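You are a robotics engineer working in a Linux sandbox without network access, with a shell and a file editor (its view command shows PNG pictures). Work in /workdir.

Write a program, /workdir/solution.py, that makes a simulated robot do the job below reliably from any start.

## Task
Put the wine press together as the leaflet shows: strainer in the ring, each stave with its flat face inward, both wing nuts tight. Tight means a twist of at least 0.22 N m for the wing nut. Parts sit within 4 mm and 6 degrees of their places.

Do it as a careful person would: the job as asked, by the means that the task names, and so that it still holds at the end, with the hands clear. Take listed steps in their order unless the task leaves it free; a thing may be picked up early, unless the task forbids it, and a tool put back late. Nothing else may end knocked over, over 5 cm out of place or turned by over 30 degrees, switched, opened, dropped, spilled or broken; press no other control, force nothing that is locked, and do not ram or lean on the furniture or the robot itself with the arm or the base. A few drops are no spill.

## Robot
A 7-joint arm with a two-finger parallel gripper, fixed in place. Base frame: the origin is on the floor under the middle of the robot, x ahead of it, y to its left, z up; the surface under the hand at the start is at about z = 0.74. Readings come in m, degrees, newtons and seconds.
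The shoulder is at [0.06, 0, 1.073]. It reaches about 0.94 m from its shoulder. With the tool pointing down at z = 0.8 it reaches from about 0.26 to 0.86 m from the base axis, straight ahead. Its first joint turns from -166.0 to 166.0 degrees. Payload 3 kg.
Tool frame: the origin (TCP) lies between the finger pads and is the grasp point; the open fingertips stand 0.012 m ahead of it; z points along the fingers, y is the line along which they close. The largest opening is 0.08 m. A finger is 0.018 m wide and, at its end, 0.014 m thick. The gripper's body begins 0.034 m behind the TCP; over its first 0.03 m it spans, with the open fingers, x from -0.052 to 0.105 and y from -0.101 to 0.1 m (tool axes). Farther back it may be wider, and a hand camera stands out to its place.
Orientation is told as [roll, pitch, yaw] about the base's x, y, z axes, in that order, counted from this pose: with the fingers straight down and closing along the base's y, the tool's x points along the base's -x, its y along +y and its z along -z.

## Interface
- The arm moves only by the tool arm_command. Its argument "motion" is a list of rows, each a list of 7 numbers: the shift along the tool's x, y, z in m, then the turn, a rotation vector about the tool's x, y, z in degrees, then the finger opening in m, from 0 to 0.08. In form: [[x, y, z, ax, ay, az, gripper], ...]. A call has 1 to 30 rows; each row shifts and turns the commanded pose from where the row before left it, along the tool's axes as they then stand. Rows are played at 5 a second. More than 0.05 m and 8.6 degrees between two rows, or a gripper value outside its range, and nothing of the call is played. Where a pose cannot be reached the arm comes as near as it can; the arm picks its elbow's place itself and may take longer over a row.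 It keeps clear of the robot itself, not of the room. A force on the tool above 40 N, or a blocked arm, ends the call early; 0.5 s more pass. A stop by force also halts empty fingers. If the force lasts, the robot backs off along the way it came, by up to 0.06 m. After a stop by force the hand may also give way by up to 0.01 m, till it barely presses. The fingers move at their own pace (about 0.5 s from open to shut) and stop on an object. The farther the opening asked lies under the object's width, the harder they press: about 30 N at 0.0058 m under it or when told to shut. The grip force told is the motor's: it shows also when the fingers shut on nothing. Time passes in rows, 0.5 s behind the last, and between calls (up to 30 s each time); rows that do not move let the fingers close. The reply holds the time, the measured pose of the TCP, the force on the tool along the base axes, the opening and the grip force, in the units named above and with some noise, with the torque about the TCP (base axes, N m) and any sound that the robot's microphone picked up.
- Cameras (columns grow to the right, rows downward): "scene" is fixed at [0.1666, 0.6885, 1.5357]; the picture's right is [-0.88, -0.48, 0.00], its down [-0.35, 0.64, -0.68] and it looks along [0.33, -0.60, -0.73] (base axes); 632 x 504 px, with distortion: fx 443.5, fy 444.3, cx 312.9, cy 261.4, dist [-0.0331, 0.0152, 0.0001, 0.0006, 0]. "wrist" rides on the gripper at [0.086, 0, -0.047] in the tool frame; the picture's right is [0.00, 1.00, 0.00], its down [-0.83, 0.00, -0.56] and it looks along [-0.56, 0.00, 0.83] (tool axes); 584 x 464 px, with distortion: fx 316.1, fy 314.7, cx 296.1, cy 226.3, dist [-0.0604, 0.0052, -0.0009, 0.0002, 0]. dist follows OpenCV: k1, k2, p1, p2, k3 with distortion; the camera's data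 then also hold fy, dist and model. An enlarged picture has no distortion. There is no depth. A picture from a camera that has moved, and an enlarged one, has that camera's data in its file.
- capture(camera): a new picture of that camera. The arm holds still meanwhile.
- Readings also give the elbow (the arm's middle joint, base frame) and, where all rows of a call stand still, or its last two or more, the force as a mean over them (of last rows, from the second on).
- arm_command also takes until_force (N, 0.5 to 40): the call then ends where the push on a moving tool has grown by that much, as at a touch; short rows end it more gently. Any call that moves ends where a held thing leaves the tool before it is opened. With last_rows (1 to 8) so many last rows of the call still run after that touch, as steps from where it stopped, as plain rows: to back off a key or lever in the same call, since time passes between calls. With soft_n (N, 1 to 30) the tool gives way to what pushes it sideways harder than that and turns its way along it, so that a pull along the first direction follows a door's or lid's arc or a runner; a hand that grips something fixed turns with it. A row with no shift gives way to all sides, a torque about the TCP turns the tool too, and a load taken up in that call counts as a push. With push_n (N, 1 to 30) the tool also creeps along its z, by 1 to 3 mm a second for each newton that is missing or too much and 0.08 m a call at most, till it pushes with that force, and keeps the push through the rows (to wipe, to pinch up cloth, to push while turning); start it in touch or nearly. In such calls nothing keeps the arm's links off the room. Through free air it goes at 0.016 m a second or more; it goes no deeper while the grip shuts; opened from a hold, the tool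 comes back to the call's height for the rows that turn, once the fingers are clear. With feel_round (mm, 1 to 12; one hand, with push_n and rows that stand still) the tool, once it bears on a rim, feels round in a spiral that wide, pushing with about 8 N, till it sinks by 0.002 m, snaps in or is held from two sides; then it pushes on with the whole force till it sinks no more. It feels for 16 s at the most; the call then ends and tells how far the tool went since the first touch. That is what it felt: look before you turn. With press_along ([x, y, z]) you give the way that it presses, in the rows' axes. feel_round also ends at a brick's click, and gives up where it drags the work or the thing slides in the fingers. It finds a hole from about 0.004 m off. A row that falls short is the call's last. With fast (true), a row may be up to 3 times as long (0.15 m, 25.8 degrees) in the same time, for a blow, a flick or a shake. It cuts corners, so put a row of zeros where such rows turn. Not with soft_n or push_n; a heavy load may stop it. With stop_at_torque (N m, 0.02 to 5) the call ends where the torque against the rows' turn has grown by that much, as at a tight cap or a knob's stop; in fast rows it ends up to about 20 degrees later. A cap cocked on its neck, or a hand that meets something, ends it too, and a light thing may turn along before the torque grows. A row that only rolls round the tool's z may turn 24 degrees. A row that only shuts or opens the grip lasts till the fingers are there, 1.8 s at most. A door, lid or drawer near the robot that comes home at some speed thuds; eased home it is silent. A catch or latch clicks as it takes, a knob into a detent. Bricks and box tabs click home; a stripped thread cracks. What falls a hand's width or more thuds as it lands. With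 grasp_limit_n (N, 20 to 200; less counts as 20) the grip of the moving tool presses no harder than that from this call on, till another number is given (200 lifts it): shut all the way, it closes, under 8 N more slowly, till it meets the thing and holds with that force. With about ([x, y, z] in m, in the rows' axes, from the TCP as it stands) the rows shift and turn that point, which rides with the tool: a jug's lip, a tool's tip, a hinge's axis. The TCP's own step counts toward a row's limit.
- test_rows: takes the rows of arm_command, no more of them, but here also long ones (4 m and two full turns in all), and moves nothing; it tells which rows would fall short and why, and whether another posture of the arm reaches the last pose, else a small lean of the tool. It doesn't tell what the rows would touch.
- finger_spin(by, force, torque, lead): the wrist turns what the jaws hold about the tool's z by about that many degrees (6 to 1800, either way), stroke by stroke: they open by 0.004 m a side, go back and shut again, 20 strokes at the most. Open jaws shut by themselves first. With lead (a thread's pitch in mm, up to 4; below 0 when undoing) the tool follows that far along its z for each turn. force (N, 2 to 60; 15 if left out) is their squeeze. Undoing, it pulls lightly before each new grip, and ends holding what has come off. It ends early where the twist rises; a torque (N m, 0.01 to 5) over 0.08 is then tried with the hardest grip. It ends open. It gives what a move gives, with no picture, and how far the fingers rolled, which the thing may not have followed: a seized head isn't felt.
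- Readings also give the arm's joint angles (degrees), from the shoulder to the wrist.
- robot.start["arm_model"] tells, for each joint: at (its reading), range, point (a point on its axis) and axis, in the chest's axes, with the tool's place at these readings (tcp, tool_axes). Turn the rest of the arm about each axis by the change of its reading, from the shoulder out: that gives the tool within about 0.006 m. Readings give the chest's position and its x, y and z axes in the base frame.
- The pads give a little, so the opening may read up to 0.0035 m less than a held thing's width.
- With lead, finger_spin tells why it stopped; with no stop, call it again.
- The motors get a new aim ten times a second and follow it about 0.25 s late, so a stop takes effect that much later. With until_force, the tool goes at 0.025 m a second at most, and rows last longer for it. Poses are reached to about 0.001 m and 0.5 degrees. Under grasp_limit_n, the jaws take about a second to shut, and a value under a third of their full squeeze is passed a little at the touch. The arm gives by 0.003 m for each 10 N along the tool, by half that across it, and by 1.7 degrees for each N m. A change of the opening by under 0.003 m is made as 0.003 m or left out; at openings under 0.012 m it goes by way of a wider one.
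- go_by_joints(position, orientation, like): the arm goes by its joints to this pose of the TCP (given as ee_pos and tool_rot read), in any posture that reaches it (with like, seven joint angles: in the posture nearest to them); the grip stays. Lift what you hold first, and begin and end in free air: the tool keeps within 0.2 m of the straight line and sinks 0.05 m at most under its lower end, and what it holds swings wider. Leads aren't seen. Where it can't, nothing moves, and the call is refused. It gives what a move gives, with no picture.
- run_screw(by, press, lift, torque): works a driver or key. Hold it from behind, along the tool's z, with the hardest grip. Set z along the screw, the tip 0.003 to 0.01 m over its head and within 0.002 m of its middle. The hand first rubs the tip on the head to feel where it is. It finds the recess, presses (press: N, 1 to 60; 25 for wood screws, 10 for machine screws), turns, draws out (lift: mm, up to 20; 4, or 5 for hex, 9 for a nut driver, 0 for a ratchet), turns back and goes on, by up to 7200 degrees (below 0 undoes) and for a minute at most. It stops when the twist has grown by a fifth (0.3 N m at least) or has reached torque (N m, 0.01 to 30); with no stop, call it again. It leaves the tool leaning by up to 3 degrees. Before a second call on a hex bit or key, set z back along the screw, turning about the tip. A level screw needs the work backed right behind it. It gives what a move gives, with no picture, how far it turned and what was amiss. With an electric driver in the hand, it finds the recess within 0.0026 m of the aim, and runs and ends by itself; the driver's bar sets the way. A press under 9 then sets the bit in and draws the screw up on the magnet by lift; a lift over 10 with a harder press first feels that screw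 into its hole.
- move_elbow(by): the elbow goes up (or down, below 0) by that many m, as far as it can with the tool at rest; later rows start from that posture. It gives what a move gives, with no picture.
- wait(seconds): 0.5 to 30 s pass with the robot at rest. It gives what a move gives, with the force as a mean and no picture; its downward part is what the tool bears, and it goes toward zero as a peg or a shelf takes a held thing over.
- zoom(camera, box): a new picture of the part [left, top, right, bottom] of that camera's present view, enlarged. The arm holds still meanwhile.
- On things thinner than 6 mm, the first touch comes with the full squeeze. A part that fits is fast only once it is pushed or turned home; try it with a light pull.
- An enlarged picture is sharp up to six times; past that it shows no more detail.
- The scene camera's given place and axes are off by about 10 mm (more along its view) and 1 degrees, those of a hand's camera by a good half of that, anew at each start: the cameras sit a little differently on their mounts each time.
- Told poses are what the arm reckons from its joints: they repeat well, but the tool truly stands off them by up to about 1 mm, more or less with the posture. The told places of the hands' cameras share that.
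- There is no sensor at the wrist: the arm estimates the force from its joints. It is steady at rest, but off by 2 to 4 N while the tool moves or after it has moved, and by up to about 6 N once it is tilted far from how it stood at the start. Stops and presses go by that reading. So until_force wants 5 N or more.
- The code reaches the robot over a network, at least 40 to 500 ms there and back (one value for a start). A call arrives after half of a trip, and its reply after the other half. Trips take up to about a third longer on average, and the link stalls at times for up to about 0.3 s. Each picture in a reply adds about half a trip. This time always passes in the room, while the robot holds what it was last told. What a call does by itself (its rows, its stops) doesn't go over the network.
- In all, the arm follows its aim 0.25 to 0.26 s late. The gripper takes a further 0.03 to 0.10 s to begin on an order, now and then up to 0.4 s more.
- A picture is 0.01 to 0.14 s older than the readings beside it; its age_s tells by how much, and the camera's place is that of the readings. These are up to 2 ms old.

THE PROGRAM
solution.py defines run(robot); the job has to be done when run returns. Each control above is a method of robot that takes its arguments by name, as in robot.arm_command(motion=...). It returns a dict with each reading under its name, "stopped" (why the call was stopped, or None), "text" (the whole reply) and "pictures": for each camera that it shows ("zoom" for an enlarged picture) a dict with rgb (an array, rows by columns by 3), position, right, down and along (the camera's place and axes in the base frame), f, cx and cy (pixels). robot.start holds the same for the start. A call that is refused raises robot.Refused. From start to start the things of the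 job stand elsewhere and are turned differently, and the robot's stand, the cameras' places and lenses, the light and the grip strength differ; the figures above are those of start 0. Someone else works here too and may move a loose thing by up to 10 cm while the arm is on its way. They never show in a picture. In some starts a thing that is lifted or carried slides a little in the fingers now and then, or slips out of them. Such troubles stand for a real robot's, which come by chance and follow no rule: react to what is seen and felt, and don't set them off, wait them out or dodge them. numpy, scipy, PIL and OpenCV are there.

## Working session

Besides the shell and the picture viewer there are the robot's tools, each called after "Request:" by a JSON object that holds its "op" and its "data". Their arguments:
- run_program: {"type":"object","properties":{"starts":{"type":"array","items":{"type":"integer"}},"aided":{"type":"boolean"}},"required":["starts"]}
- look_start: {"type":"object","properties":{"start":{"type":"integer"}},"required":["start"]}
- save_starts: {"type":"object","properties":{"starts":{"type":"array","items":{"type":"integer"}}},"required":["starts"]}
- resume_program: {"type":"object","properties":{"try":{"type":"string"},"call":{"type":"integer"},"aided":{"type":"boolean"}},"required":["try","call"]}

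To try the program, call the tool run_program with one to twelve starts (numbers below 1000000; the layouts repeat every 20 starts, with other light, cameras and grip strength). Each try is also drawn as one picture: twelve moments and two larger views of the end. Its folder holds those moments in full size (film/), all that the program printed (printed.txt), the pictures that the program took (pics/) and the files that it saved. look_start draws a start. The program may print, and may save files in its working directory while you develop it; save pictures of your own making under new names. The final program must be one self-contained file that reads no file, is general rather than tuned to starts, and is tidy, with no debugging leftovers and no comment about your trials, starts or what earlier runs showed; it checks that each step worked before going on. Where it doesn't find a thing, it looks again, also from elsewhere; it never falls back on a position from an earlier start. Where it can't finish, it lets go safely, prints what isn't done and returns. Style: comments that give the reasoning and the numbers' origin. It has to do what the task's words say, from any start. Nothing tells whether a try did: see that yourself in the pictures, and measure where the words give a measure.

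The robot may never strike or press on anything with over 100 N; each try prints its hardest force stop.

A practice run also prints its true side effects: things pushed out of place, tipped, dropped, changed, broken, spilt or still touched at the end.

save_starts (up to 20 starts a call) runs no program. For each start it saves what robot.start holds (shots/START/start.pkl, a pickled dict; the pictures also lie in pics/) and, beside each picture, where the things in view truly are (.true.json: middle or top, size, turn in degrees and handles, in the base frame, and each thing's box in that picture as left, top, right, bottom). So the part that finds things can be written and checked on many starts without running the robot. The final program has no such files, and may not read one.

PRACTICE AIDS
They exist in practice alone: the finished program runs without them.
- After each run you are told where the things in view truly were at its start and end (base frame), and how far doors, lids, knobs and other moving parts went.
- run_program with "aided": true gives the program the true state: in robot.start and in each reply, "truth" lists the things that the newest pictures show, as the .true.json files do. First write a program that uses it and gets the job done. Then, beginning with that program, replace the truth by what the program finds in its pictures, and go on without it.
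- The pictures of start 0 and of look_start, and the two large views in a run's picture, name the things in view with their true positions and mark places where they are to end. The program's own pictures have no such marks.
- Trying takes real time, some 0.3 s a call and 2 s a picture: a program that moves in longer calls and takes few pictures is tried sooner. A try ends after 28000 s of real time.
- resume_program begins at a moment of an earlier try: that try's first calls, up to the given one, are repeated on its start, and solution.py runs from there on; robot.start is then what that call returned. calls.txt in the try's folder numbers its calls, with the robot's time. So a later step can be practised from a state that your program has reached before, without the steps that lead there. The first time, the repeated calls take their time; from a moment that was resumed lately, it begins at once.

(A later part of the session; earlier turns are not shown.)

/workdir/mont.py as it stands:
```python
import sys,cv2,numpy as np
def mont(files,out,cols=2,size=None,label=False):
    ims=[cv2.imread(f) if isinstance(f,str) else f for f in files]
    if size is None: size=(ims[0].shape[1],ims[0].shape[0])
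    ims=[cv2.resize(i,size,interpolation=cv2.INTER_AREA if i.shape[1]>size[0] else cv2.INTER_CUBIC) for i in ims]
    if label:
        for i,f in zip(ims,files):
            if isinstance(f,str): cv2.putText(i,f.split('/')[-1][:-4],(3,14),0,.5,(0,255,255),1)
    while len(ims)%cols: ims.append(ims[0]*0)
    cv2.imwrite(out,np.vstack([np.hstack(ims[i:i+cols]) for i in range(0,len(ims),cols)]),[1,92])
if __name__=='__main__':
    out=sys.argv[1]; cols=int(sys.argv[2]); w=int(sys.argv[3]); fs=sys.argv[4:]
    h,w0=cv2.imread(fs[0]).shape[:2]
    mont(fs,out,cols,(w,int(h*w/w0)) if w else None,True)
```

```bash
cd /workdir; cat dev/base0.py; cat dev/exp.py; cat dev/meas.py; cat solution.py | tail -80
```

```text
import cv2, numpy as np, pickle, time
from scipy.spatial.transform import Rotation as Rot
R0=np.diag([-1.,1,-1])
def Rz(a): return Rot.from_euler('z',a,degrees=True).as_matrix()
def Ry(a): return Rot.from_euler('y',a,degrees=True).as_matrix()
def Rx(a): return Rot.from_euler('x',a,degrees=True).as_matrix()
def down(yaw,pitch=0): return Rz(yaw)@Ry(pitch)@R0
class Arm:
    def __init__(s,robot):
        s.r=robot; s.take(robot.start); s.g=0.08
        w=robot.start['pictures']['wrist']
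        C=np.stack([w['right'],w['down'],w['along']],1)
        s.Rm=s.R.T@C; s.tm=s.R.T@(w['position']-s.p)
    def take(s,r):
        s.last=r
        s.p=np.array(r['ee_pos']); s.R=Rot.from_euler('xyz',r['tool_rot'],degrees=True).as_matrix()@R0
        s.q=np.array(r['joint angles'])
    def rows(s,p0,Ra,p1,Rb,step=0.045,turn=8):
        rv=Rot.from_matrix(Ra.T@Rb).as_rotvec(degrees=True)
        n=int(max(1,np.ceil(np.linalg.norm(p1-p0)/step),np.ceil(np.linalg.norm(rv)/turn)))
        out=[];R=Ra
        for i in range(n):
            out.append(list(R.T@(p1-p0)/n)+list(rv/n)+[s.g])
            R=R@Rot.from_rotvec(rv/n,degrees=True).as_matrix()
        return out
    def go(s,p,R=None,step=0.045,**kw):
        rows=s.rows(s.p,s.R,np.array(p,float),s.R if R is None else R,step)
        for i in range(0,len(rows),30):
            r=s.r.arm_command(motion=[[float(x) for x in w] for w in rows[i:i+30]],**kw); s.take(r)
            if r['stopped']: break
        return r
    def view(s,target,yaw,pitch,dist):
        R=down(yaw,pitch)
        c=np.array(target)-R@s.Rm[:,2]*dist
        return s.go(c-R@s.tm,R)
np.set_printoptions(precision=4,suppress=True,linewidth=200)
M=np.array([-0.0006,-0.0011,0.0006,0.0061,-0.0034,-0.0096]);BIAS=np.array([-.0009,-.0006,.0001])
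class A2(Arm):
    def __init__(s,robot,g=.08):
        s.r=robot; s.take(robot.start); s.g=g; s.shots=[]
        s.Rm=np.array([[0,-.8269,-.5623],[1,0,0],[0,-.5623,.8269]]); s.tm=np.array([.0859,0,-.0475])
    def take(s,r):
        Arm.take(s,r); s.p=s.p+BIAS
    def still(s,**kw):
        s.take(s.r.arm_command(motion=[[0,0,0,0,0,0,s.g]]*2,**kw))
    def fine(s,p,R,n=2):
        for i in range(n):
            s.go(p,R,step=.02); s.still()
        s.say('fine',(s.p-p)*1000,Rot.from_matrix(s.R@R.T).as_rotvec(degrees=True))
    def grip(s,g,**kw):
        s.g=g; s.take(s.r.arm_command(motion=[[0,0,0,0,0,0,g]],**kw)); s.still()
    def say(s,*a):
        l=s.last; print(*a,'| t',l['time'],'p',s.p,'F',l['contact_force'],'T',l['ft_torque'],'w',l['gripper_width'],l['finger_force'],(l['stopped'] or '')[:50],[k+':'+str(l[k])[:90] for k in l if k not in KNOWN and not k.startswith(('stopped','mean f'))])
    def zoom(s,name,P,z):
        R=s.R@s.Rm@Rot.from_rotvec(M[3:]).as_matrix(); c=s.p+s.R@(s.tm+s.Rm@M[:3])
        X=(np.array(P)-c)@R; x=X[:2]/X[2]; x=x*(1-.06*(x@x)); u=x*316+[296,226]
        w,h=292/z,232/z; u=np.clip(u,[w,h],[584-w,464-h])
        r=s.r.zoom(camera='wrist',box=[int(u[0]-w),int(u[1]-h),int(u[0]+w),int(u[1]+h)])
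        s.keep(name,r)
    def keep(s,name,r):
        s.shots.append((name,s.p,s.R,r['pictures']['zoom']))
        cv2.imwrite(f'{name}.png',r['pictures']['zoom']['rgb'][:,:,::-1]); pickle.dump(s.shots,open('shots.pkl','wb'))
        s.truth=r.get('truth')
    def scene(s,name,P,z):
        c=np.array([0.5194,-0.0791,1.7327]);R=np.array([[0.9562,0.2927,0],[0.2581,-0.8432,-0.4716],[-0.1381,0.451,-0.8818]])
        X=R@(np.array(P)-c);u=X[:2]/X[2]*490+[313,261];w,h=316/z,252/z;u=np.clip(u,[w,h],[632-w,504-h])
        s.keep(name,s.r.zoom(camera='scene',box=[int(u[0]-w),int(u[1]-h),int(u[0]+w),int(u[1]+h)]))
    def tr(s,name,far=.12):
        T=s.truth['things'] if isinstance(s.truth,dict) else s.truth
        for t in T:
            if name in t['name'] and np.hypot(t['centre'][0]-.33,t['centre'][1]-.385)<far: print('  TRUE',t['name'],t['centre'],t['yaw'],t['tilt'],t['foot_top_z'])
KNOWN={'stopped','text','time','ee_pos','tool_rot','contact_force','ft_torque','gripper_width','finger_force','joint angles','elbow','chest position','chest axes','pictures','truth',"joints allow a turn about the tool's z of",'arm_model'}
def U(a): return np.array([np.cos(np.radians(a)),np.sin(np.radians(a)),0])
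Z=np.array([0,0,1.]);PAN=np.array([.3254,.3815,0]);PY=132.1
def to(s,p,R=None,step=.045,**kw):
    p=np.array(p,float);R=s.R if R is None else R
    d=p-s.p;L=np.linalg.norm(d)
    pre=p-d/L*.003 if L>.006 else p+Z*.003
    rows=s.rows(s.p,s.R,pre,R,step)+s.rows(pre,R,p,R)
    for i in range(0,len(rows),30):
        r=s.r.arm_command(motion=[[float(x) for x in w] for w in rows[i:i+30]],**kw); s.take(r)
        if r['stopped']: break
    s.err=(((s.p-p)*1000).round(2),Rot.from_matrix(s.R@R.T).as_rotvec(degrees=True).round(2))
A2.to=to
def yaw_of(R): return np.degrees(np.arctan2(-R[1,0],-R[0,0]))
def rel(y,p): return (y-np.degrees(np.arctan2(p[1],p[0]))+135)%360-135
def travel(s,p,yaw):
    y0=yaw_of(s.R);r0=rel(y0,s.p);r1=rel(yaw,p)
    az=lambda p:np.degrees(np.arctan2(p[1],p[0]))
    mid=(s.p+p)/2
    if abs(r1+az(p)-r0-az(s.p))>150: s.go(mid,down((r0+r1)/2+az(mid)))
    s.to(p,down(yaw))
A2.travel=travel
import cv2, numpy as np, pickle
from scipy.spatial.transform import Rotation as Rot
np.set_printoptions(precision=4,suppress=True,linewidth=200)
def Rz(a):
    c,s=np.cos(np.radians(a)),np.sin(np.radians(a)); return np.array([[c,-s,0],[s,c,0],[0,0,1.]])
class Shot:
    def __init__(s,pic):
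        s.rgb=pic['rgb']; s.img=cv2.GaussianBlur(pic['rgb'].astype(np.float32),(0,0),.7)
        C=np.stack([pic['right'],pic['down'],pic['along']],1); U,_,V=np.linalg.svd(C); s.C=U@V
        s.c=np.array(pic['position']); s.f=np.array([pic['f'],pic.get('fy',pic['f'])]); s.pp=np.array([pic['cx'],pic['cy']]); s.dist=pic.get('dist')
        s.zoom='dist' not in pic
    def pose(s,m): return s.C@Rot.from_rotvec(m[3:6]).as_matrix(), s.c+s.C@m[:3]
    def project(s,P,m):
        C,c=s.pose(m); X=(np.asarray(P)-c)@C; x=X[...,:2]/X[...,2:]
        if s.dist is not None:
            k1,k2,p1,p2,k3=s.dist; r=(x**2).sum(-1,keepdims=True); u,v=x[...,:1],x[...,1:]
            x=x*(1+k1*r+k2*r*r)+np.concatenate([2*p1*u*v+p2*(r+2*u*u),p1*(r+2*v*v)+2*p2*u*v],-1)
        if len(m)>6: x=x*(1+m[6])*np.array([1,1+m[7]])
        return x*s.f+s.pp+(m[8:10]*s.zoom if len(m)>8 else 0)
    def ray(s,uv,m):
        C,c=s.pose(m); x=(np.array(uv,float)-s.pp-(m[8:10]*s.zoom if len(m)>8 else 0))/s.f
        if len(m)>6: x=x/(1+m[6])/np.array([1,1+m[7]])
        d=C@np.r_[x,1]; return c,d/np.linalg.norm(d)
def tri(obs,m):
    A=np.zeros((3,3));b=np.zeros(3);L=[]
    for s,uv in obs:
        c,d=s.ray(uv,m);M=np.eye(3)-np.outer(d,d);A+=M;b+=M@c;L.append((M,c))
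    P=np.linalg.solve(A,b); return P,max(np.linalg.norm(M@(P-c)) for M,c in L)
def circle(r,z,n=48,c=(0,0)):
    a=np.arange(n)*2*np.pi/n
    return np.c_[c[0]+r*np.cos(a),c[1]+r*np.sin(a),np.full(n,z)],np.c_[-np.sin(a),np.cos(a),0*a]
def line(a,b,n=4):
    a,b=np.array(a,float),np.array(b,float);t=(np.arange(n)+1)/(n+1)
    return a+np.outer(t,b-a),np.tile((b-a)/np.linalg.norm(b-a),(n,1))
def poly(pts,n=4): return cat([line(pts[i],pts[(i+1)%len(pts)],n) for i in range(len(pts))])
def cat(L): return np.vstack([l[0] for l in L]),np.vstack([l[1] for l in L])
def xf(e,R,t=0): return e[0]@R.T+t,e[1]@R.T
def sides(r,z0,z1,eye,n=6,c=(0,0)):
    d=eye[:2]-c;D=np.linalg.norm(d);a=np.arctan2(d[1],d[0]);b=np.arccos(min(1,r/D))
    return cat([line([c[0]+r*np.cos(a+k*b),c[1]+r*np.sin(a+k*b),z0],[c[0]+r*np.cos(a+k*b),c[1]+r*np.sin(a+k*b),z1],n) for k in(-1,1)])
def search(s,uv,nr,rng):
    t=np.arange(-rng-1,rng+1.01,.5);tg=nr[:,::-1]*[1,-1]
    pr=0
    for k in(-1.5,0,1.5):
        q=(uv[:,None]+t[None,:,None]*nr[:,None]+k*tg[:,None]).astype(np.float32)
        pr=pr+cv2.remap(s.img,q[...,0],q[...,1],cv2.INTER_LINEAR,borderMode=cv2.BORDER_REPLICATE)/3
    g=np.linalg.norm(pr[:,2:]-pr[:,:-2],axis=2);t=t[1:-1]
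    pk=(g[:,1:-1]>=g[:,:-2])&(g[:,1:-1]>=g[:,2:])
    i=np.argmax(g[:,1:-1]*pk*np.exp(-.5*(t[1:-1]/rng)**2),1)+1;k=np.arange(len(uv))
    a,b,c=g[k,i-1],g[k,i],g[k,i+1]
    return t[i]+.25*np.clip((a-c)/(a-2*b+c-1e-6),-1,1),b*pk[k,i-1]
def fit(shots,model,x,free,m,mfree=(),rngs=(12,8,5,3,2,2),thr=5):
    x=dict(x);m=np.array(m,float)
    def unpack(v):
        y=dict(x);y.update(zip(free,v));mm=m.copy();mm[list(mfree)]=v[len(free):];return y,mm
    v=np.r_[[x[k] for k in free],m[list(mfree)]]
    for rng in rngs:
        y,mm=unpack(v);obs=[]
        for s in shots:
            P,T=model(y,s.pose(mm)[1]);uv=s.project(P,mm);tg=s.project(P+T*1e-4,mm)-uv;tg/=np.linalg.norm(tg,axis=1,keepdims=True)
            nr=tg[:,::-1]*[1,-1];d,g=search(s,uv,nr,rng);h,w=s.img.shape[:2]
            ok=(g>thr)&(uv[:,0]>3)&(uv[:,1]>3)&(uv[:,0]<w-4)&(uv[:,1]<h-4)
            obs.append((uv+d[:,None]*nr,nr,ok))
        def res(v):
            y,mm=unpack(v)
            return np.concatenate([((s.project(model(y,s.pose(mm)[1])[0],mm)-q)*nr).sum(1)[ok] for s,(q,nr,ok) in zip(shots,obs)])
        r=res(v);J=np.stack([(res(v+1e-6*e)-r)/1e-6 for e in np.eye(len(v))],1);dv=0*v
        for it in range(8):
            w=1/(1+((r+J@dv)/(rng/4 if it else 1e3))**2);H=(J.T*w)@J;dv=-np.linalg.solve(H+1e-9*np.diag(np.diag(H))+1e-9*np.eye(len(v)),(J.T*w)@r)
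        v=v+dv
    r=res(v);print('n',len(r),'med',np.median(abs(r)).round(3),'in',np.mean(abs(r)<1).round(2))
    return unpack(v)
def draw(s,model,x,m,k=1):
    im=cv2.resize(s.rgb[:,:,::-1],None,fx=k,fy=k,interpolation=cv2.INTER_CUBIC)
    for u in s.project(model(x,s.pose(m)[1])[0],m): cv2.circle(im,tuple(((u+.5)*k*16-8).astype(int)),16,(0,255,0),-1,cv2.LINE_AA,4)
    return im
def show(x): print({k:round(float(v),5) for k,v in x.items()})
def ring(x,eye):
    sl=poly([[x['a'],-x['w'],0],[x['b'],-x['w'],0],[x['b'],x['w'],0],[x['a'],x['w'],0]],3)
    return xf(cat([circle(x['ro'],0),circle(x['ri'],0)]+[xf(sl,Rz(30*i)) for i in range(12)]),Rz(x['yaw']),[x['x'],x['y'],x['z']])
np.set_printoptions(precision=4,suppress=True,linewidth=200)
M=np.array([-0.0006,-0.0011,0.0006,0.0061,-0.0034,-0.0096]);BIAS=np.array([-.0009,-.0006,.0001])
class A2(Arm):
    def __init__(s,robot,g=.08):
        s.r=robot; s.take(robot.start); s.g=g; s.shots=[]
        s.Rm=np.array([[0,-.8269,-.5623],[1,0,0],[0,-.5623,.8269]]); s.tm=np.array([.0859,0,-.0475])
    def take(s,r):
        Arm.take(s,r); s.p=s.p+BIAS
    def still(s,**kw):
        s.take(s.r.arm_command(motion=[[0,0,0,0,0,0,s.g]]*2,**kw))
    def fine(s,p,R,n=2):
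        for i in range(n):
            s.go(p,R,step=.02); s.still()
        s.say('fine',(s.p-p)*1000,Rot.from_matrix(s.R@R.T).as_rotvec(degrees=True))
    def grip(s,g,**kw):
        s.g=g; s.take(s.r.arm_command(motion=[[0,0,0,0,0,0,g]],**kw)); s.still()
    def say(s,*a):
        l=s.last; print(*a,'| t',l['time'],'p',s.p,'F',l['contact_force'],'T',l['ft_torque'],'w',l['gripper_width'],l['finger_force'],(l['stopped'] or '')[:50],[k+':'+str(l[k])[:90] for k in l if k not in KNOWN and not k.startswith(('stopped','mean f'))])
    def zoom(s,name,P,z):
        R=s.R@s.Rm@Rot.from_rotvec(M[3:]).as_matrix(); c=s.p+s.R@(s.tm+s.Rm@M[:3])
        X=(np.array(P)-c)@R; x=X[:2]/X[2]; x=x*(1-.06*(x@x)); u=x*316+[296,226]
        w,h=292/z,232/z; u=np.clip(u,[w,h],[584-w,464-h])
        r=s.r.zoom(camera='wrist',box=[int(u[0]-w),int(u[1]-h),int(u[0]+w),int(u[1]+h)])
        s.keep(name,r)
    def keep(s,name,r):
        s.shots.append((name,s.p,s.R,r['pictures']['zoom']))
        cv2.imwrite(f'{name}.png',r['pictures']['zoom']['rgb'][:,:,::-1]); pickle.dump(s.shots,open('shots.pkl','wb'))
        s.truth=r.get('truth')
    def scene(s,name,P,z):
        c=np.array([0.5194,-0.0791,1.7327]);R=np.array([[0.9562,0.2927,0],[0.2581,-0.8432,-0.4716],[-0.1381,0.451,-0.8818]])
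        X=R@(np.array(P)-c);u=X[:2]/X[2]*490+[313,261];w,h=316/z,252/z;u=np.clip(u,[w,h],[632-w,504-h])
        s.keep(name,s.r.zoom(camera='scene',box=[int(u[0]-w),int(u[1]-h),int(u[0]+w),int(u[1]+h)]))
    def tr(s,name,far=.12):
        T=s.truth['things'] if isinstance(s.truth,dict) else s.truth
        for t in T:
            if name in t['name'] and np.hypot(t['centre'][0]-.33,t['centre'][1]-.385)<far: print('  TRUE',t['name'],t['centre'],t['yaw'],t['tilt'],t['foot_top_z'])
KNOWN={'stopped','text','time','ee_pos','tool_rot','contact_force','ft_torque','gripper_width','finger_force','joint angles','elbow','chest position','chest axes','pictures','truth',"joints allow a turn about the tool's z of",'arm_model'}
def U(a): return np.array([np.cos(np.radians(a)),np.sin(np.radians(a)),0])
Z=np.array([0,0,1.]);PAN=np.array([.3254,.3815,0]);PY=132.1
def to(s,p,R=None,step=.045,**kw):
    p=np.array(p,float);R=s.R if R is None else R
    d=p-s.p;L=np.linalg.norm(d)
    pre=p-d/L*.003 if L>.006 else p+Z*.003
    rows=s.rows(s.p,s.R,pre,R,step)+s.rows(pre,R,p,R)
    for i in range(0,len(rows),30):
        r=s.r.arm_command(motion=[[float(x) for x in w] for w in rows[i:i+30]],**kw); s.take(r)
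        if r['stopped']: break
    s.err=(((s.p-p)*1000).round(2),Rot.from_matrix(s.R@R.T).as_rotvec(degrees=True).round(2))
A2.to=to
def yaw_of(R): return np.degrees(np.arctan2(-R[1,0],-R[0,0]))
def rel(y,p): return (y-np.degrees(np.arctan2(p[1],p[0]))+135)%360-135
def travel(s,p,yaw):
    y0=yaw_of(s.R);r0=rel(y0,s.p);r1=rel(yaw,p)
    az=lambda p:np.degrees(np.arctan2(p[1],p[0]))
    mid=(s.p+p)/2
    if abs(r1+az(p)-r0-az(s.p))>150: s.go(mid,down((r0+r1)/2+az(mid)))
    s.to(p,down(yaw))
A2.travel=travel
def run(robot):
    a=A2(robot,.03)
    H=np.array([-.0596,.6606,0]);C=np.array([.3252,.3811,0])
    ga=0; a.travel(H+U(ga)*.066+Z*1.1,ga+90)
    for ov in (.016,.014,.012,.010):
        G=H+U(ga)*.066+Z*(.758-ov+.012);a.to(G+Z*.03);a.to(G,down(ga+90));a.grip(0);a.say('hoop',ov);a.to(G+Z*.02,step=.005);a.take(robot.wait(seconds=3));a.say('up')
        a.zoom(f'hoop{ov}',H+Z*.77,1.05);a.tr('hoop',9);a.to(G,step=.005);a.grip(.03)
    a.zoom('pads',a.p,2.5);a.to(a.p+Z*.3)
    B=np.array([.2033,.6346,0]);a.g=.05;a.travel(B+Z*1.03,124.7);R=down(124.7);a.to(B+Z*.89,R);a.to(B+Z*.858,R);a.grip(0);a.to(B+Z*.88,step=.01);a.to(B+Z*1.06)
    R=down(PY);G=np.array([.3254,.3815,0]);a.travel(G+Z*1.06,PY);a.to(G+Z*1.027,R)
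    a.go(G+Z*.99,R,step=.003,until_force=6);a.say('down');a.grip(.05);a.to(a.p+Z*.06)
    K=G-U(PY)*.058   # knob
    a.g=0.02
    for name,dx,dy in [('box',-.042,0),('box y30',-.042,.03),('box y45',-.042,.045),('body',-.012,.07),('body x24',-.024,.07)]:
        P=K+U(PY)*(dx-.005)+U(PY+90)*dy
        a.to(a.p*[1,1,0]+Z*1.03);a.to(P+Z*1.03,R);a.to(P+Z*.98,R);a.go(P+Z*.952,R,step=.003,until_force=5);a.say(name,'rel',round(1.005-a.p[2],4))
    a.to(a.p*[1,1,0]+Z*1.05);a.zoom('x',G+Z*.9,1.2);a.tr('pan');a.tr('cross')
    S=G-U(PY)*.104
    P=S-U(PY)*.045+Z*.925;a.g=0;a.to(P+Z*.1);a.to(P)
    for f in(8,14,20):
        a.go(P+U(PY)*.035,step=.002,until_force=f);a.still();a.say('push',f,(a.p-P)@U(PY));a.zoom('x',G+Z*.9,1.2);a.tr('pan');a.to(P)
    a.to(P+Z*.15)
```

```bash
cd /workdir; ls v runs/004_start11 runs/005_start11 runs/009_start11 | head -150; ls shots/11 shots/11/pics; cat shots/11/pics/*scene.true.json | head -60
```

```text
runs/004_start11:
beam0_z1.5.png
beam1_z1.5.png
beam2_z1.5.png
calls.txt
film
film.png
hoop0_z2.png
hoop1_z2.png
hoop2_z2.png
nut0_z5.png
nut1_z5.png
nut2_z5.png
pan0_z1.5.png
pan1_z1.5.png
pan2_z1.5.png
pics
printed.txt
rack0_z1.5.png
rack0_z4.png
rack1_z1.5.png
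rack1_z4.png
rack2_z1.5.png
rack2_z4.png
ring0_z2.png
ring1_z2.png
ring2_z2.png
shots.pkl
solution.py
str0_z2.5.png
str1_z2.5.png
str2_z2.5.png

runs/005_start11:
beam0.png
beam1.png
beam2.png
beamC0.png
beamC1.png
beamC2.png
calls.txt
film
film.png
fing0.02.png
fing0.04.png
fing0.08.png
fing0.png
hand.png
hoop0.png
leaf.png
leafz.png
nutA0.png
nutA1.png
nutA2.png
nutA3.png
nutA4.png
nutB0.png
nutB1.png
nutB2.png
nutB3.png
nutB4.png
pan0.png
pan1.png
pan2.png
pan3.png
pics
printed.txt
ring0.png
shots.pkl
solution.py
studA0.png
studA1.png
studA2.png
studA3.png
studB0.png
studB1.png
studB2.png
studB3.png
stv0.png
stv1.png
stv2.png
stvT0.png
stvT1.png
stvT2.png

runs/009_start11:
calls.txt
film
film.png
hoop0.01.png
hoop0.012.png
hoop0.014.png
hoop0.016.png
pads.png
pics
printed.txt
shots.pkl
solution.py
x.png

v:
a.jpg
b.jpg
scene0.jpg
scene1.jpg
scene2.jpg
scene3.jpg
wrist0.jpg
wrist1.jpg
wrist2.jpg
wrist3.jpg
shots/11:
pics
start.pkl

shots/11/pics:
000_scene.json
000_scene.png
000_scene.true.json
000_wrist.json
000_wrist.png
000_wrist.true.json
{"time_s": 0.0, "things": [{"name": "press pan", "centre": [0.335, 0.39, 0.838], "size": [0.236, 0.198, 0.196], "yaw": 132.0, "tilt": 0, "foot_top_z": [0.74, 0.936], "box": [235, 186, 320, 311]}, {"name": "stave ring", "centre": [0.084, 0.487, 0.75], "size": [0.136, 0.136, 0.02], "yaw": -53.0, "tilt": 0, "foot_top_z": [0.74, 0.76], "box": [166, 182, 224, 234]}, {"name": "round strainer", "centre": [0.472, 0.5, 0.756], "size": [0.093, 0.093, 0.032], "yaw": -40.0, "tilt": 0, "foot_top_z": [0.74, 0.772], "box": [331, 228, 371, 263]}, {"name": "oak stave", "centre": [0.523, 0.258, 0.798], "size": [0.013, 0.024, 0.105], "yaw": -119.0, "tilt": 0, "foot_top_z": [0.746, 0.851], "box": [341, 322, 357, 349]}, {"name": "oak stave", "centre":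 [0.572, 0.231, 0.798], "size": [0.013, 0.024, 0.105], "yaw": -119.0, "tilt": 0, "foot_top_z": [0.746, 0.851], "box": [361, 341, 379, 368]}, {"name": "oak stave", "centre": [0.621, 0.204, 0.798], "size": [0.013, 0.024, 0.105], "yaw": -119.0, "tilt": 0, "foot_top_z": [0.746, 0.851], "box": [381, 362, 402, 387]}, {"name": "oak stave", "centre": [0.67, 0.177, 0.798], "size": [0.013, 0.024, 0.105], "yaw": -119.0, "tilt": 0, "foot_top_z": [0.746, 0.851], "box": [402, 384, 425, 408]}, {"name": "oak stave", "centre": [0.548, 0.303, 0.798], "size": [0.013, 0.024, 0.105], "yaw": -119.0, "tilt": 0, "foot_top_z": [0.746, 0.851], "box": [357, 304, 375, 332]}, {"name": "oak stave", "centre": [0.597, 0.276, 0.798], "size": [0.013, 0.024, 0.105], "yaw": -119.0, "tilt": 0, "foot_top_z": [0.746, 0.851], "box": [377, 324, 397, 350]}, {"name": "oak stave", "centre": [0.646, 0.249, 0.798], "size": [0.013, 0.024, 0.105], "yaw": -119.0, "tilt": 0, "foot_top_z": [0.746, 0.851], "box": [398, 344, 419, 370]}, {"name": "oak stave", "centre": [0.695, 0.223, 0.798], "size": [0.013, 0.024, 0.105], "yaw": -119.0, "tilt": 0, "foot_top_z": [0.746, 0.851], "box": [419, 364, 443, 389]}, {"name": "oak stave", "centre": [0.573, 0.349, 0.798], "size": [0.013, 0.024, 0.105], "yaw": -119.0, "tilt": 0, "foot_top_z": [0.746, 0.851], "box": [374, 287, 393, 316]}, {"name": "oak stave", "centre": [0.622, 0.322, 0.798], "size": [0.013, 0.024, 0.105], "yaw": -119.0, "tilt": 0, "foot_top_z": [0.746, 0.851], "box": [393, 306, 414, 334]}, {"name": "oak stave", "centre": [0.671, 0.295, 0.798], "size": [0.013, 0.024, 0.105], "yaw": -119.0, "tilt": 0, "foot_top_z": [0.746, 0.851], "box": [414, 325, 437, 352]}, {"name": "oak stave", "centre": [0.72, 0.268, 0.798], "size": [0.013, 0.024, 0.105], "yaw": -119.0, "tilt": 0, "foot_top_z":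 [0.746, 0.851], "box": [435, 345, 459, 371]}, {"name": "basket hoop", "centre": [-0.059, 0.661, 0.749], "size": [0.137, 0.137, 0.018], "yaw": -144.0, "tilt": 0, "foot_top_z": [0.74, 0.758], "box": [143, 121, 198, 165]}]}
```

View /workdir/start0/pics/000_scene.png

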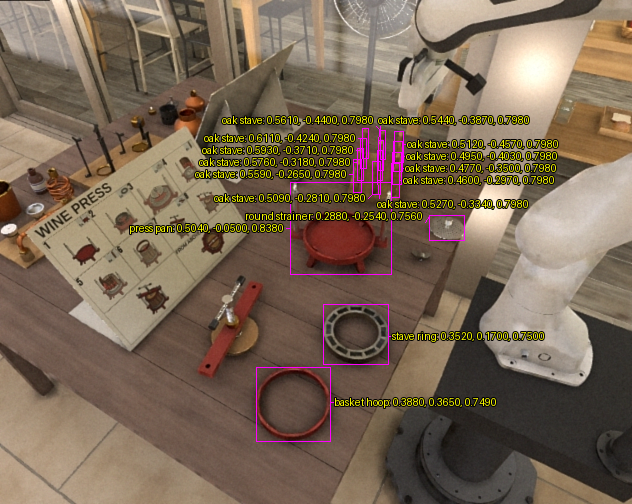

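```bash
cd /workdir; R=runs/005_start11; python3 mont.py v/a.jpg 4 440 $R/nutA0.png $R/nutA1.png $R/nutA2.png $R/nutA3.png $R/nutB0.png $R/nutB2.png $R/studA0.png $R/studA2.png $R/beam0.png $R/beamC0.png $R/hand.png $R/fing0.02.png; python3 mont.py v/b.jpg 2 800 $R/leaf.png $R/leafz.png; cat $R/solution.py | tail -50
```

```text
    def go(s,p,R=None,step=0.045,**kw):
        rows=s.rows(s.p,s.R,np.array(p,float),s.R if R is None else R,step)
        for i in range(0,len(rows),30):
            r=s.r.arm_command(motion=[[float(x) for x in w] for w in rows[i:i+30]],**kw); s.take(r)
            if r['stopped']: print('STOP',r['stopped']); break
        return r
    def view(s,target,yaw,pitch,dist):
        R=down(yaw,pitch)
        c=np.array(target)-R@s.Rm[:,2]*dist
        return s.go(c-R@s.tm,R)
def run(robot):
    a=Arm(robot); t0=time.time()
    shots=[]
    m=np.array([-0.0006,-0.0011,0.0006,0.0061,-0.0034,-0.0096])
    def zoom(name,P,z):
        R=a.R@a.Rm@Rot.from_rotvec(m[3:]).as_matrix(); c=a.p+a.R@(a.tm+a.Rm@m[:3])
        X=(np.array(P)-c)@R; x=X[:2]/X[2]; x=x*(1-.06*(x@x)); u=x*316+[296,226]
        w,h=292/z,232/z; u=np.clip(u,[w,h],[584-w,464-h])
        r=robot.zoom(camera='wrist',box=[int(u[0]-w),int(u[1]-h),int(u[0]+w),int(u[1]+h)])
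        shots.append((name,a.p,a.R,r['pictures']['zoom']))
        cv2.imwrite(f'{name}.png',r['pictures']['zoom']['rgb'][:,:,::-1])
    def view(c,dy,pt,d,hi=1.1):
        az=np.degrees(np.arctan2(c[1],c[0]))
        a.go([a.p[0],a.p[1],hi])
        a.go(a.p,down(np.degrees(np.arctan2(a.p[1],a.p[0]))+20))
        R=down(az+dy,pt); p=np.array(c)-R@a.Rm[:,2]*d-R@a.tm
        a.go([p[0],p[1],hi],R); a.go(p,R); a.take(robot.wait(seconds=.5))
        print((a.p-p).round(4),p.round(3),a.q)
    N1,N2=[.458,.078,.75],[.512,.05,.75]
    for i,(dy,pt,d) in enumerate([(0,34,.2),(90,0,.2),(-70,-10,.24),(170,0,.2),(30,-22,.22)]):
        view([.485,.065,.75],dy,pt,d,1.0); zoom(f'nutA{i}',N1,4.5); zoom(f'nutB{i}',N2,4.5)
    for i,(dy,pt,d) in enumerate([(-40,-25,.2),(-10,-10,.2),(38,34,.2)]):
        view([.523,.258,.81],dy,pt,d); zoom(f'stv{i}',[.523,.258,.80],2); zoom(f'stvT{i}',[.523,.258,.845],5)
    PC=[.3255,.3815,.79]
    for i,(dy,pt,d) in enumerate([(-8,34,.32),(-8,-10,.28),(150,0,.3),(-90,10,.32)]):
        view(PC,dy,pt,d); zoom(f'pan{i}',PC,2); zoom(f'studA{i}',[.256,.4586,.92],6); zoom(f'studB{i}',[.395,.3047,.92],6)
    BC=[.203,.635,.80]
    for i,(dy,pt,d) in enumerate([(-37,34,.26),(-20,-25,.24),(60,-10,.27)]):
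        view(BC,dy,pt,d); zoom(f'beam{i}',BC,1.5);zoom(f'beamC{i}',BC,2.4)
    view([.084,.487,.75],0,-25,.22); zoom('ring0',[.084,.487,.75],2)
    view([-.059,.661,.75],0,-25,.22); zoom('hoop0',[-.059,.661,.75],2)
    a.go([.35,.5,1.1],down(40,-10))
    r=robot.capture(camera='wrist'); cv2.imwrite('leaf.png',r['pictures']['wrist']['rgb'][:,:,::-1])
    r=robot.zoom(camera='scene',box=[370,148,422,196]); cv2.imwrite('leafz.png',r['pictures']['zoom']['rgb'][:,:,::-1])
    for g in (.08,.04,.02,0):
        a.g=g; a.go(a.p); a.take(robot.wait(seconds=.5)); r=robot.capture(camera='wrist'); cv2.imwrite(f'fing{g}.png',r['pictures']['wrist']['rgb'][:,:,::-1])
        shots.append((f'fing{g}',a.p,a.R,r['pictures']['wrist'])); print(a.last['gripper_width'],a.last['finger_force'])
    a.go([.36,0.0,1.1],down(0));a.g=.08;a.go([.5,.05,1.1]); a.go([.55,0.25,1.1],down(60));a.take(robot.wait(seconds=.5))
    sc=robot.capture(camera='scene')['pictures']['scene'];cv2.imwrite('hand.png',sc['rgb'][:,:,::-1])
    pickle.dump(shots,open('shots.pkl','wb'))
```

View /workdir/v/a.jpg

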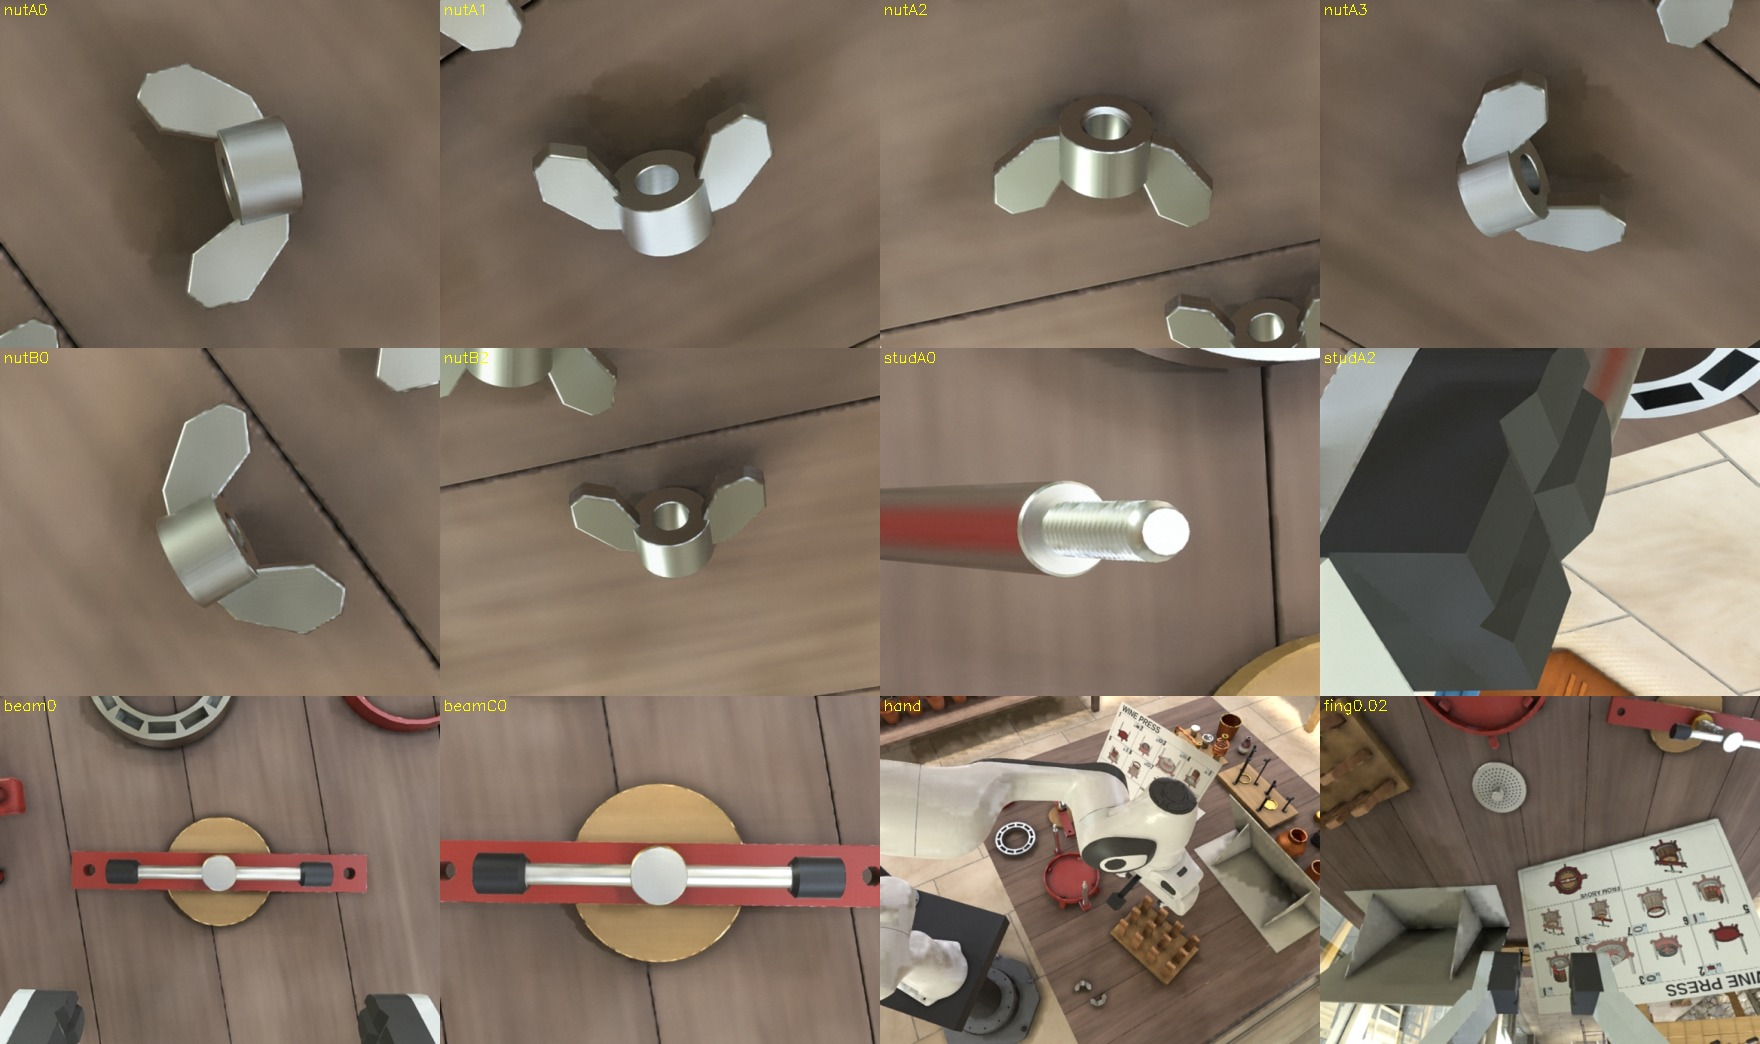

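View /workdir/v/b.jpg

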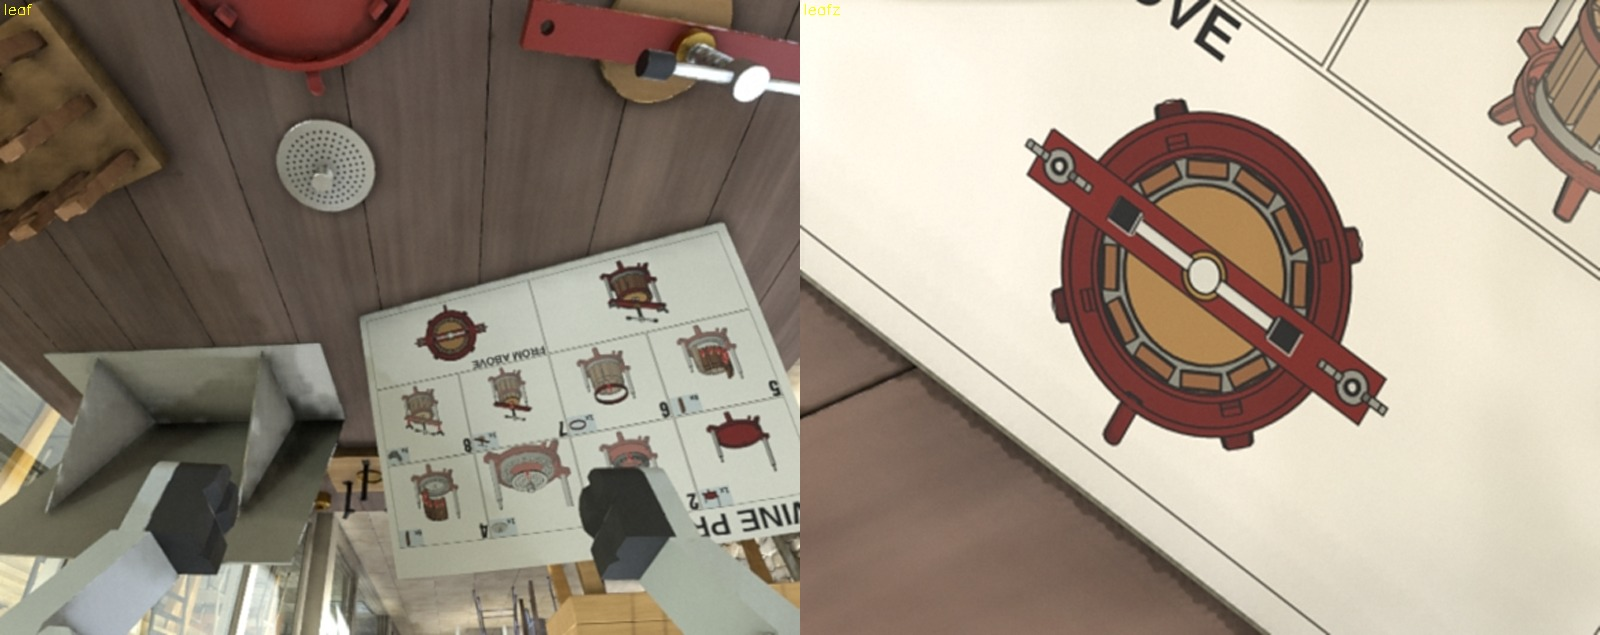

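```bash
cd /workdir; python3 mont.py v/a.jpg 5 380 $(for i in $(seq 0 19); do echo shots/$i/pics/000_scene.png; done); python3 - <<'E'
import pickle,numpy as np
s=pickle.load(open('/workdir/shots/11/start.pkl','rb'))
print(s['arm_model']); print([k for k in s])
for i in range(20):
    s=pickle.load(open(f'/workdir/shots/{i}/start.pkl','rb')); w=s['pictures']['wrist']; print(i,s['ee_pos'],s['tool_rot'],round(w['f'],1),w['rgb'].shape,s['chest position'])
E
```

```text
{'at': [4.42, -45.7, -7.1, 150.63, -5.25, 74.93, 0.86], 'range': [[-164.0, 164.0], [-99.0, 99.0], [-164.0, 164.0], [6.0, 174.0], [-164.0, 164.0], [-33.0, 179.0], [-209.0, 119.0]], 'point': [[0.06, 0.0, 0.0], [0.06, 0.0, 0.0], [-0.1655, -0.0174, 0.2207], [-0.1077, -0.0232, 0.2793], [0.2845, -0.0251, 0.2586], [0.2845, -0.0251, 0.2586], [0.3725, -0.0239, 0.1516]], 'axis': [[0.0, 0.0, 1.0], [-0.077, 0.997, 0.0], [-0.7135, -0.0551, 0.6984], [0.0096, 0.996, 0.0884], [0.9654, 0.0138, -0.2604], [-0.0143, 0.9999, 0.0], [-0.0004, 0.0, -1.0]], 'slides': [False, False, False, False, False, False, False], 'tcp': [0.3724, -0.0239, 0.0516], 'tool_axes': [[-1.0, 0.0007, 0.0004], [0.0007, 1.0, 0.0], [-0.0004, 0.0, -1.0]]}
['stopped', 'text', 'time', 'ee_pos', 'tool_rot', 'contact_force', 'ft_torque', 'gripper_width', 'finger_force', 'joint angles', 'elbow', 'chest position', 'chest axes', 'pictures', 'arm_model']
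0 [0.3879, -0.1522, 1.1026] [0.0, 0.1, 0.0] 316.1 (464, 584, 3) [0.0001, 0.0001, 1.073]
1 [0.1905, 0.3781, 1.1014] [0.0, 0.0, 0.0] 316.1 (464, 584, 3) [0.0003, 0.0001, 1.0729]
2 [0.479, 0.0781, 1.1194] [0.0, 0.0, -0.1] 316.1 (464, 584, 3) [0.0001, -0.0001, 1.073]
3 [0.3962, 0.0467, 1.1116] [0.1, -0.1, 0.1] 316.1 (464, 584, 3) [0.0002, -0.0, 1.0731]
4 [0.3254, 0.4517, 1.0439] [0.0, -0.1, 0.2] 316.1 (464, 584, 3) [0.0002, -0.0, 1.0732]
5 [0.3862, -0.2791, 1.1208] [0.0, 0.1, 0.0] 316.1 (464, 584, 3) [-0.0001, 0.0, 1.073]
6 [0.4367, 0.2108, 1.0305] [0.0, 0.0, 0.1] 316.1 (464, 584, 3) [-0.0002, -0.0001, 1.0732]
7 [0.2881, 0.3904, 1.1132] [0.0, 0.0, 0.0] 316.1 (464, 584, 3) [0.0, 0.0, 1.0732]
8 [0.349, 0.4375, 1.0376] [0.0, 0.0, 0.0] 316.1 (464, 584, 3) [-0.0, -0.0, 1.0732]
9 [0.4265, -0.0862, 1.034] [0.0, 0.0, 0.0] 316.1 (464, 584, 3) [0.0, 0.0001, 1.073]
10 [-0.0479, -0.4337, 1.0861] [0.1, 0.0, 0.1] 316.1 (464, 584, 3) [-0.0, -0.0, 1.0731]
11 [0.3724, -0.0238, 1.1245] [0.0, 0.0, 0.0] 316.1 (464, 584, 3) [0.0, 0.0001, 1.0731]
12 [0.4329, -0.2194, 1.0375] [0.1, -0.1, -0.1] 316.1 (464, 584, 3) [-0.0001, -0.0001, 1.0732]
13 [0.4182, 0.2779, 1.0653] [0.0, 0.0, 0.1] 316.1 (464, 584, 3) [-0.0001, -0.0002, 1.0729]
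14 [0.4754, -0.0511, 1.1175] [0.0, 0.0, 0.0] 316.1 (464, 584, 3) [0.0, -0.0001, 1.0729]
15 [0.3205, 0.4436, 1.0533] [0.0, 0.0, 0.0] 316.1 (464, 584, 3) [0.0001, -0.0, 1.073]
16 [0.5004, 0.0351, 1.0308] [0.0, 0.0, 0.0] 316.1 (464, 584, 3) [-0.0, 0.0001, 1.0729]
17 [0.2189, 0.4078, 1.1216] [0.0, 0.0, 0.1] 316.1 (464, 584, 3) [0.0, 0.0001, 1.0731]
18 [-0.0, 0.3915, 1.0894] [0.0, 0.0, 0.1] 316.1 (464, 584, 3) [0.0001, -0.0, 1.073]
19 [0.3941, 0.2084, 1.016] [0.0, 0.0, 0.0] 316.1 (464, 584, 3) [0.0002, -0.0, 1.073]
```

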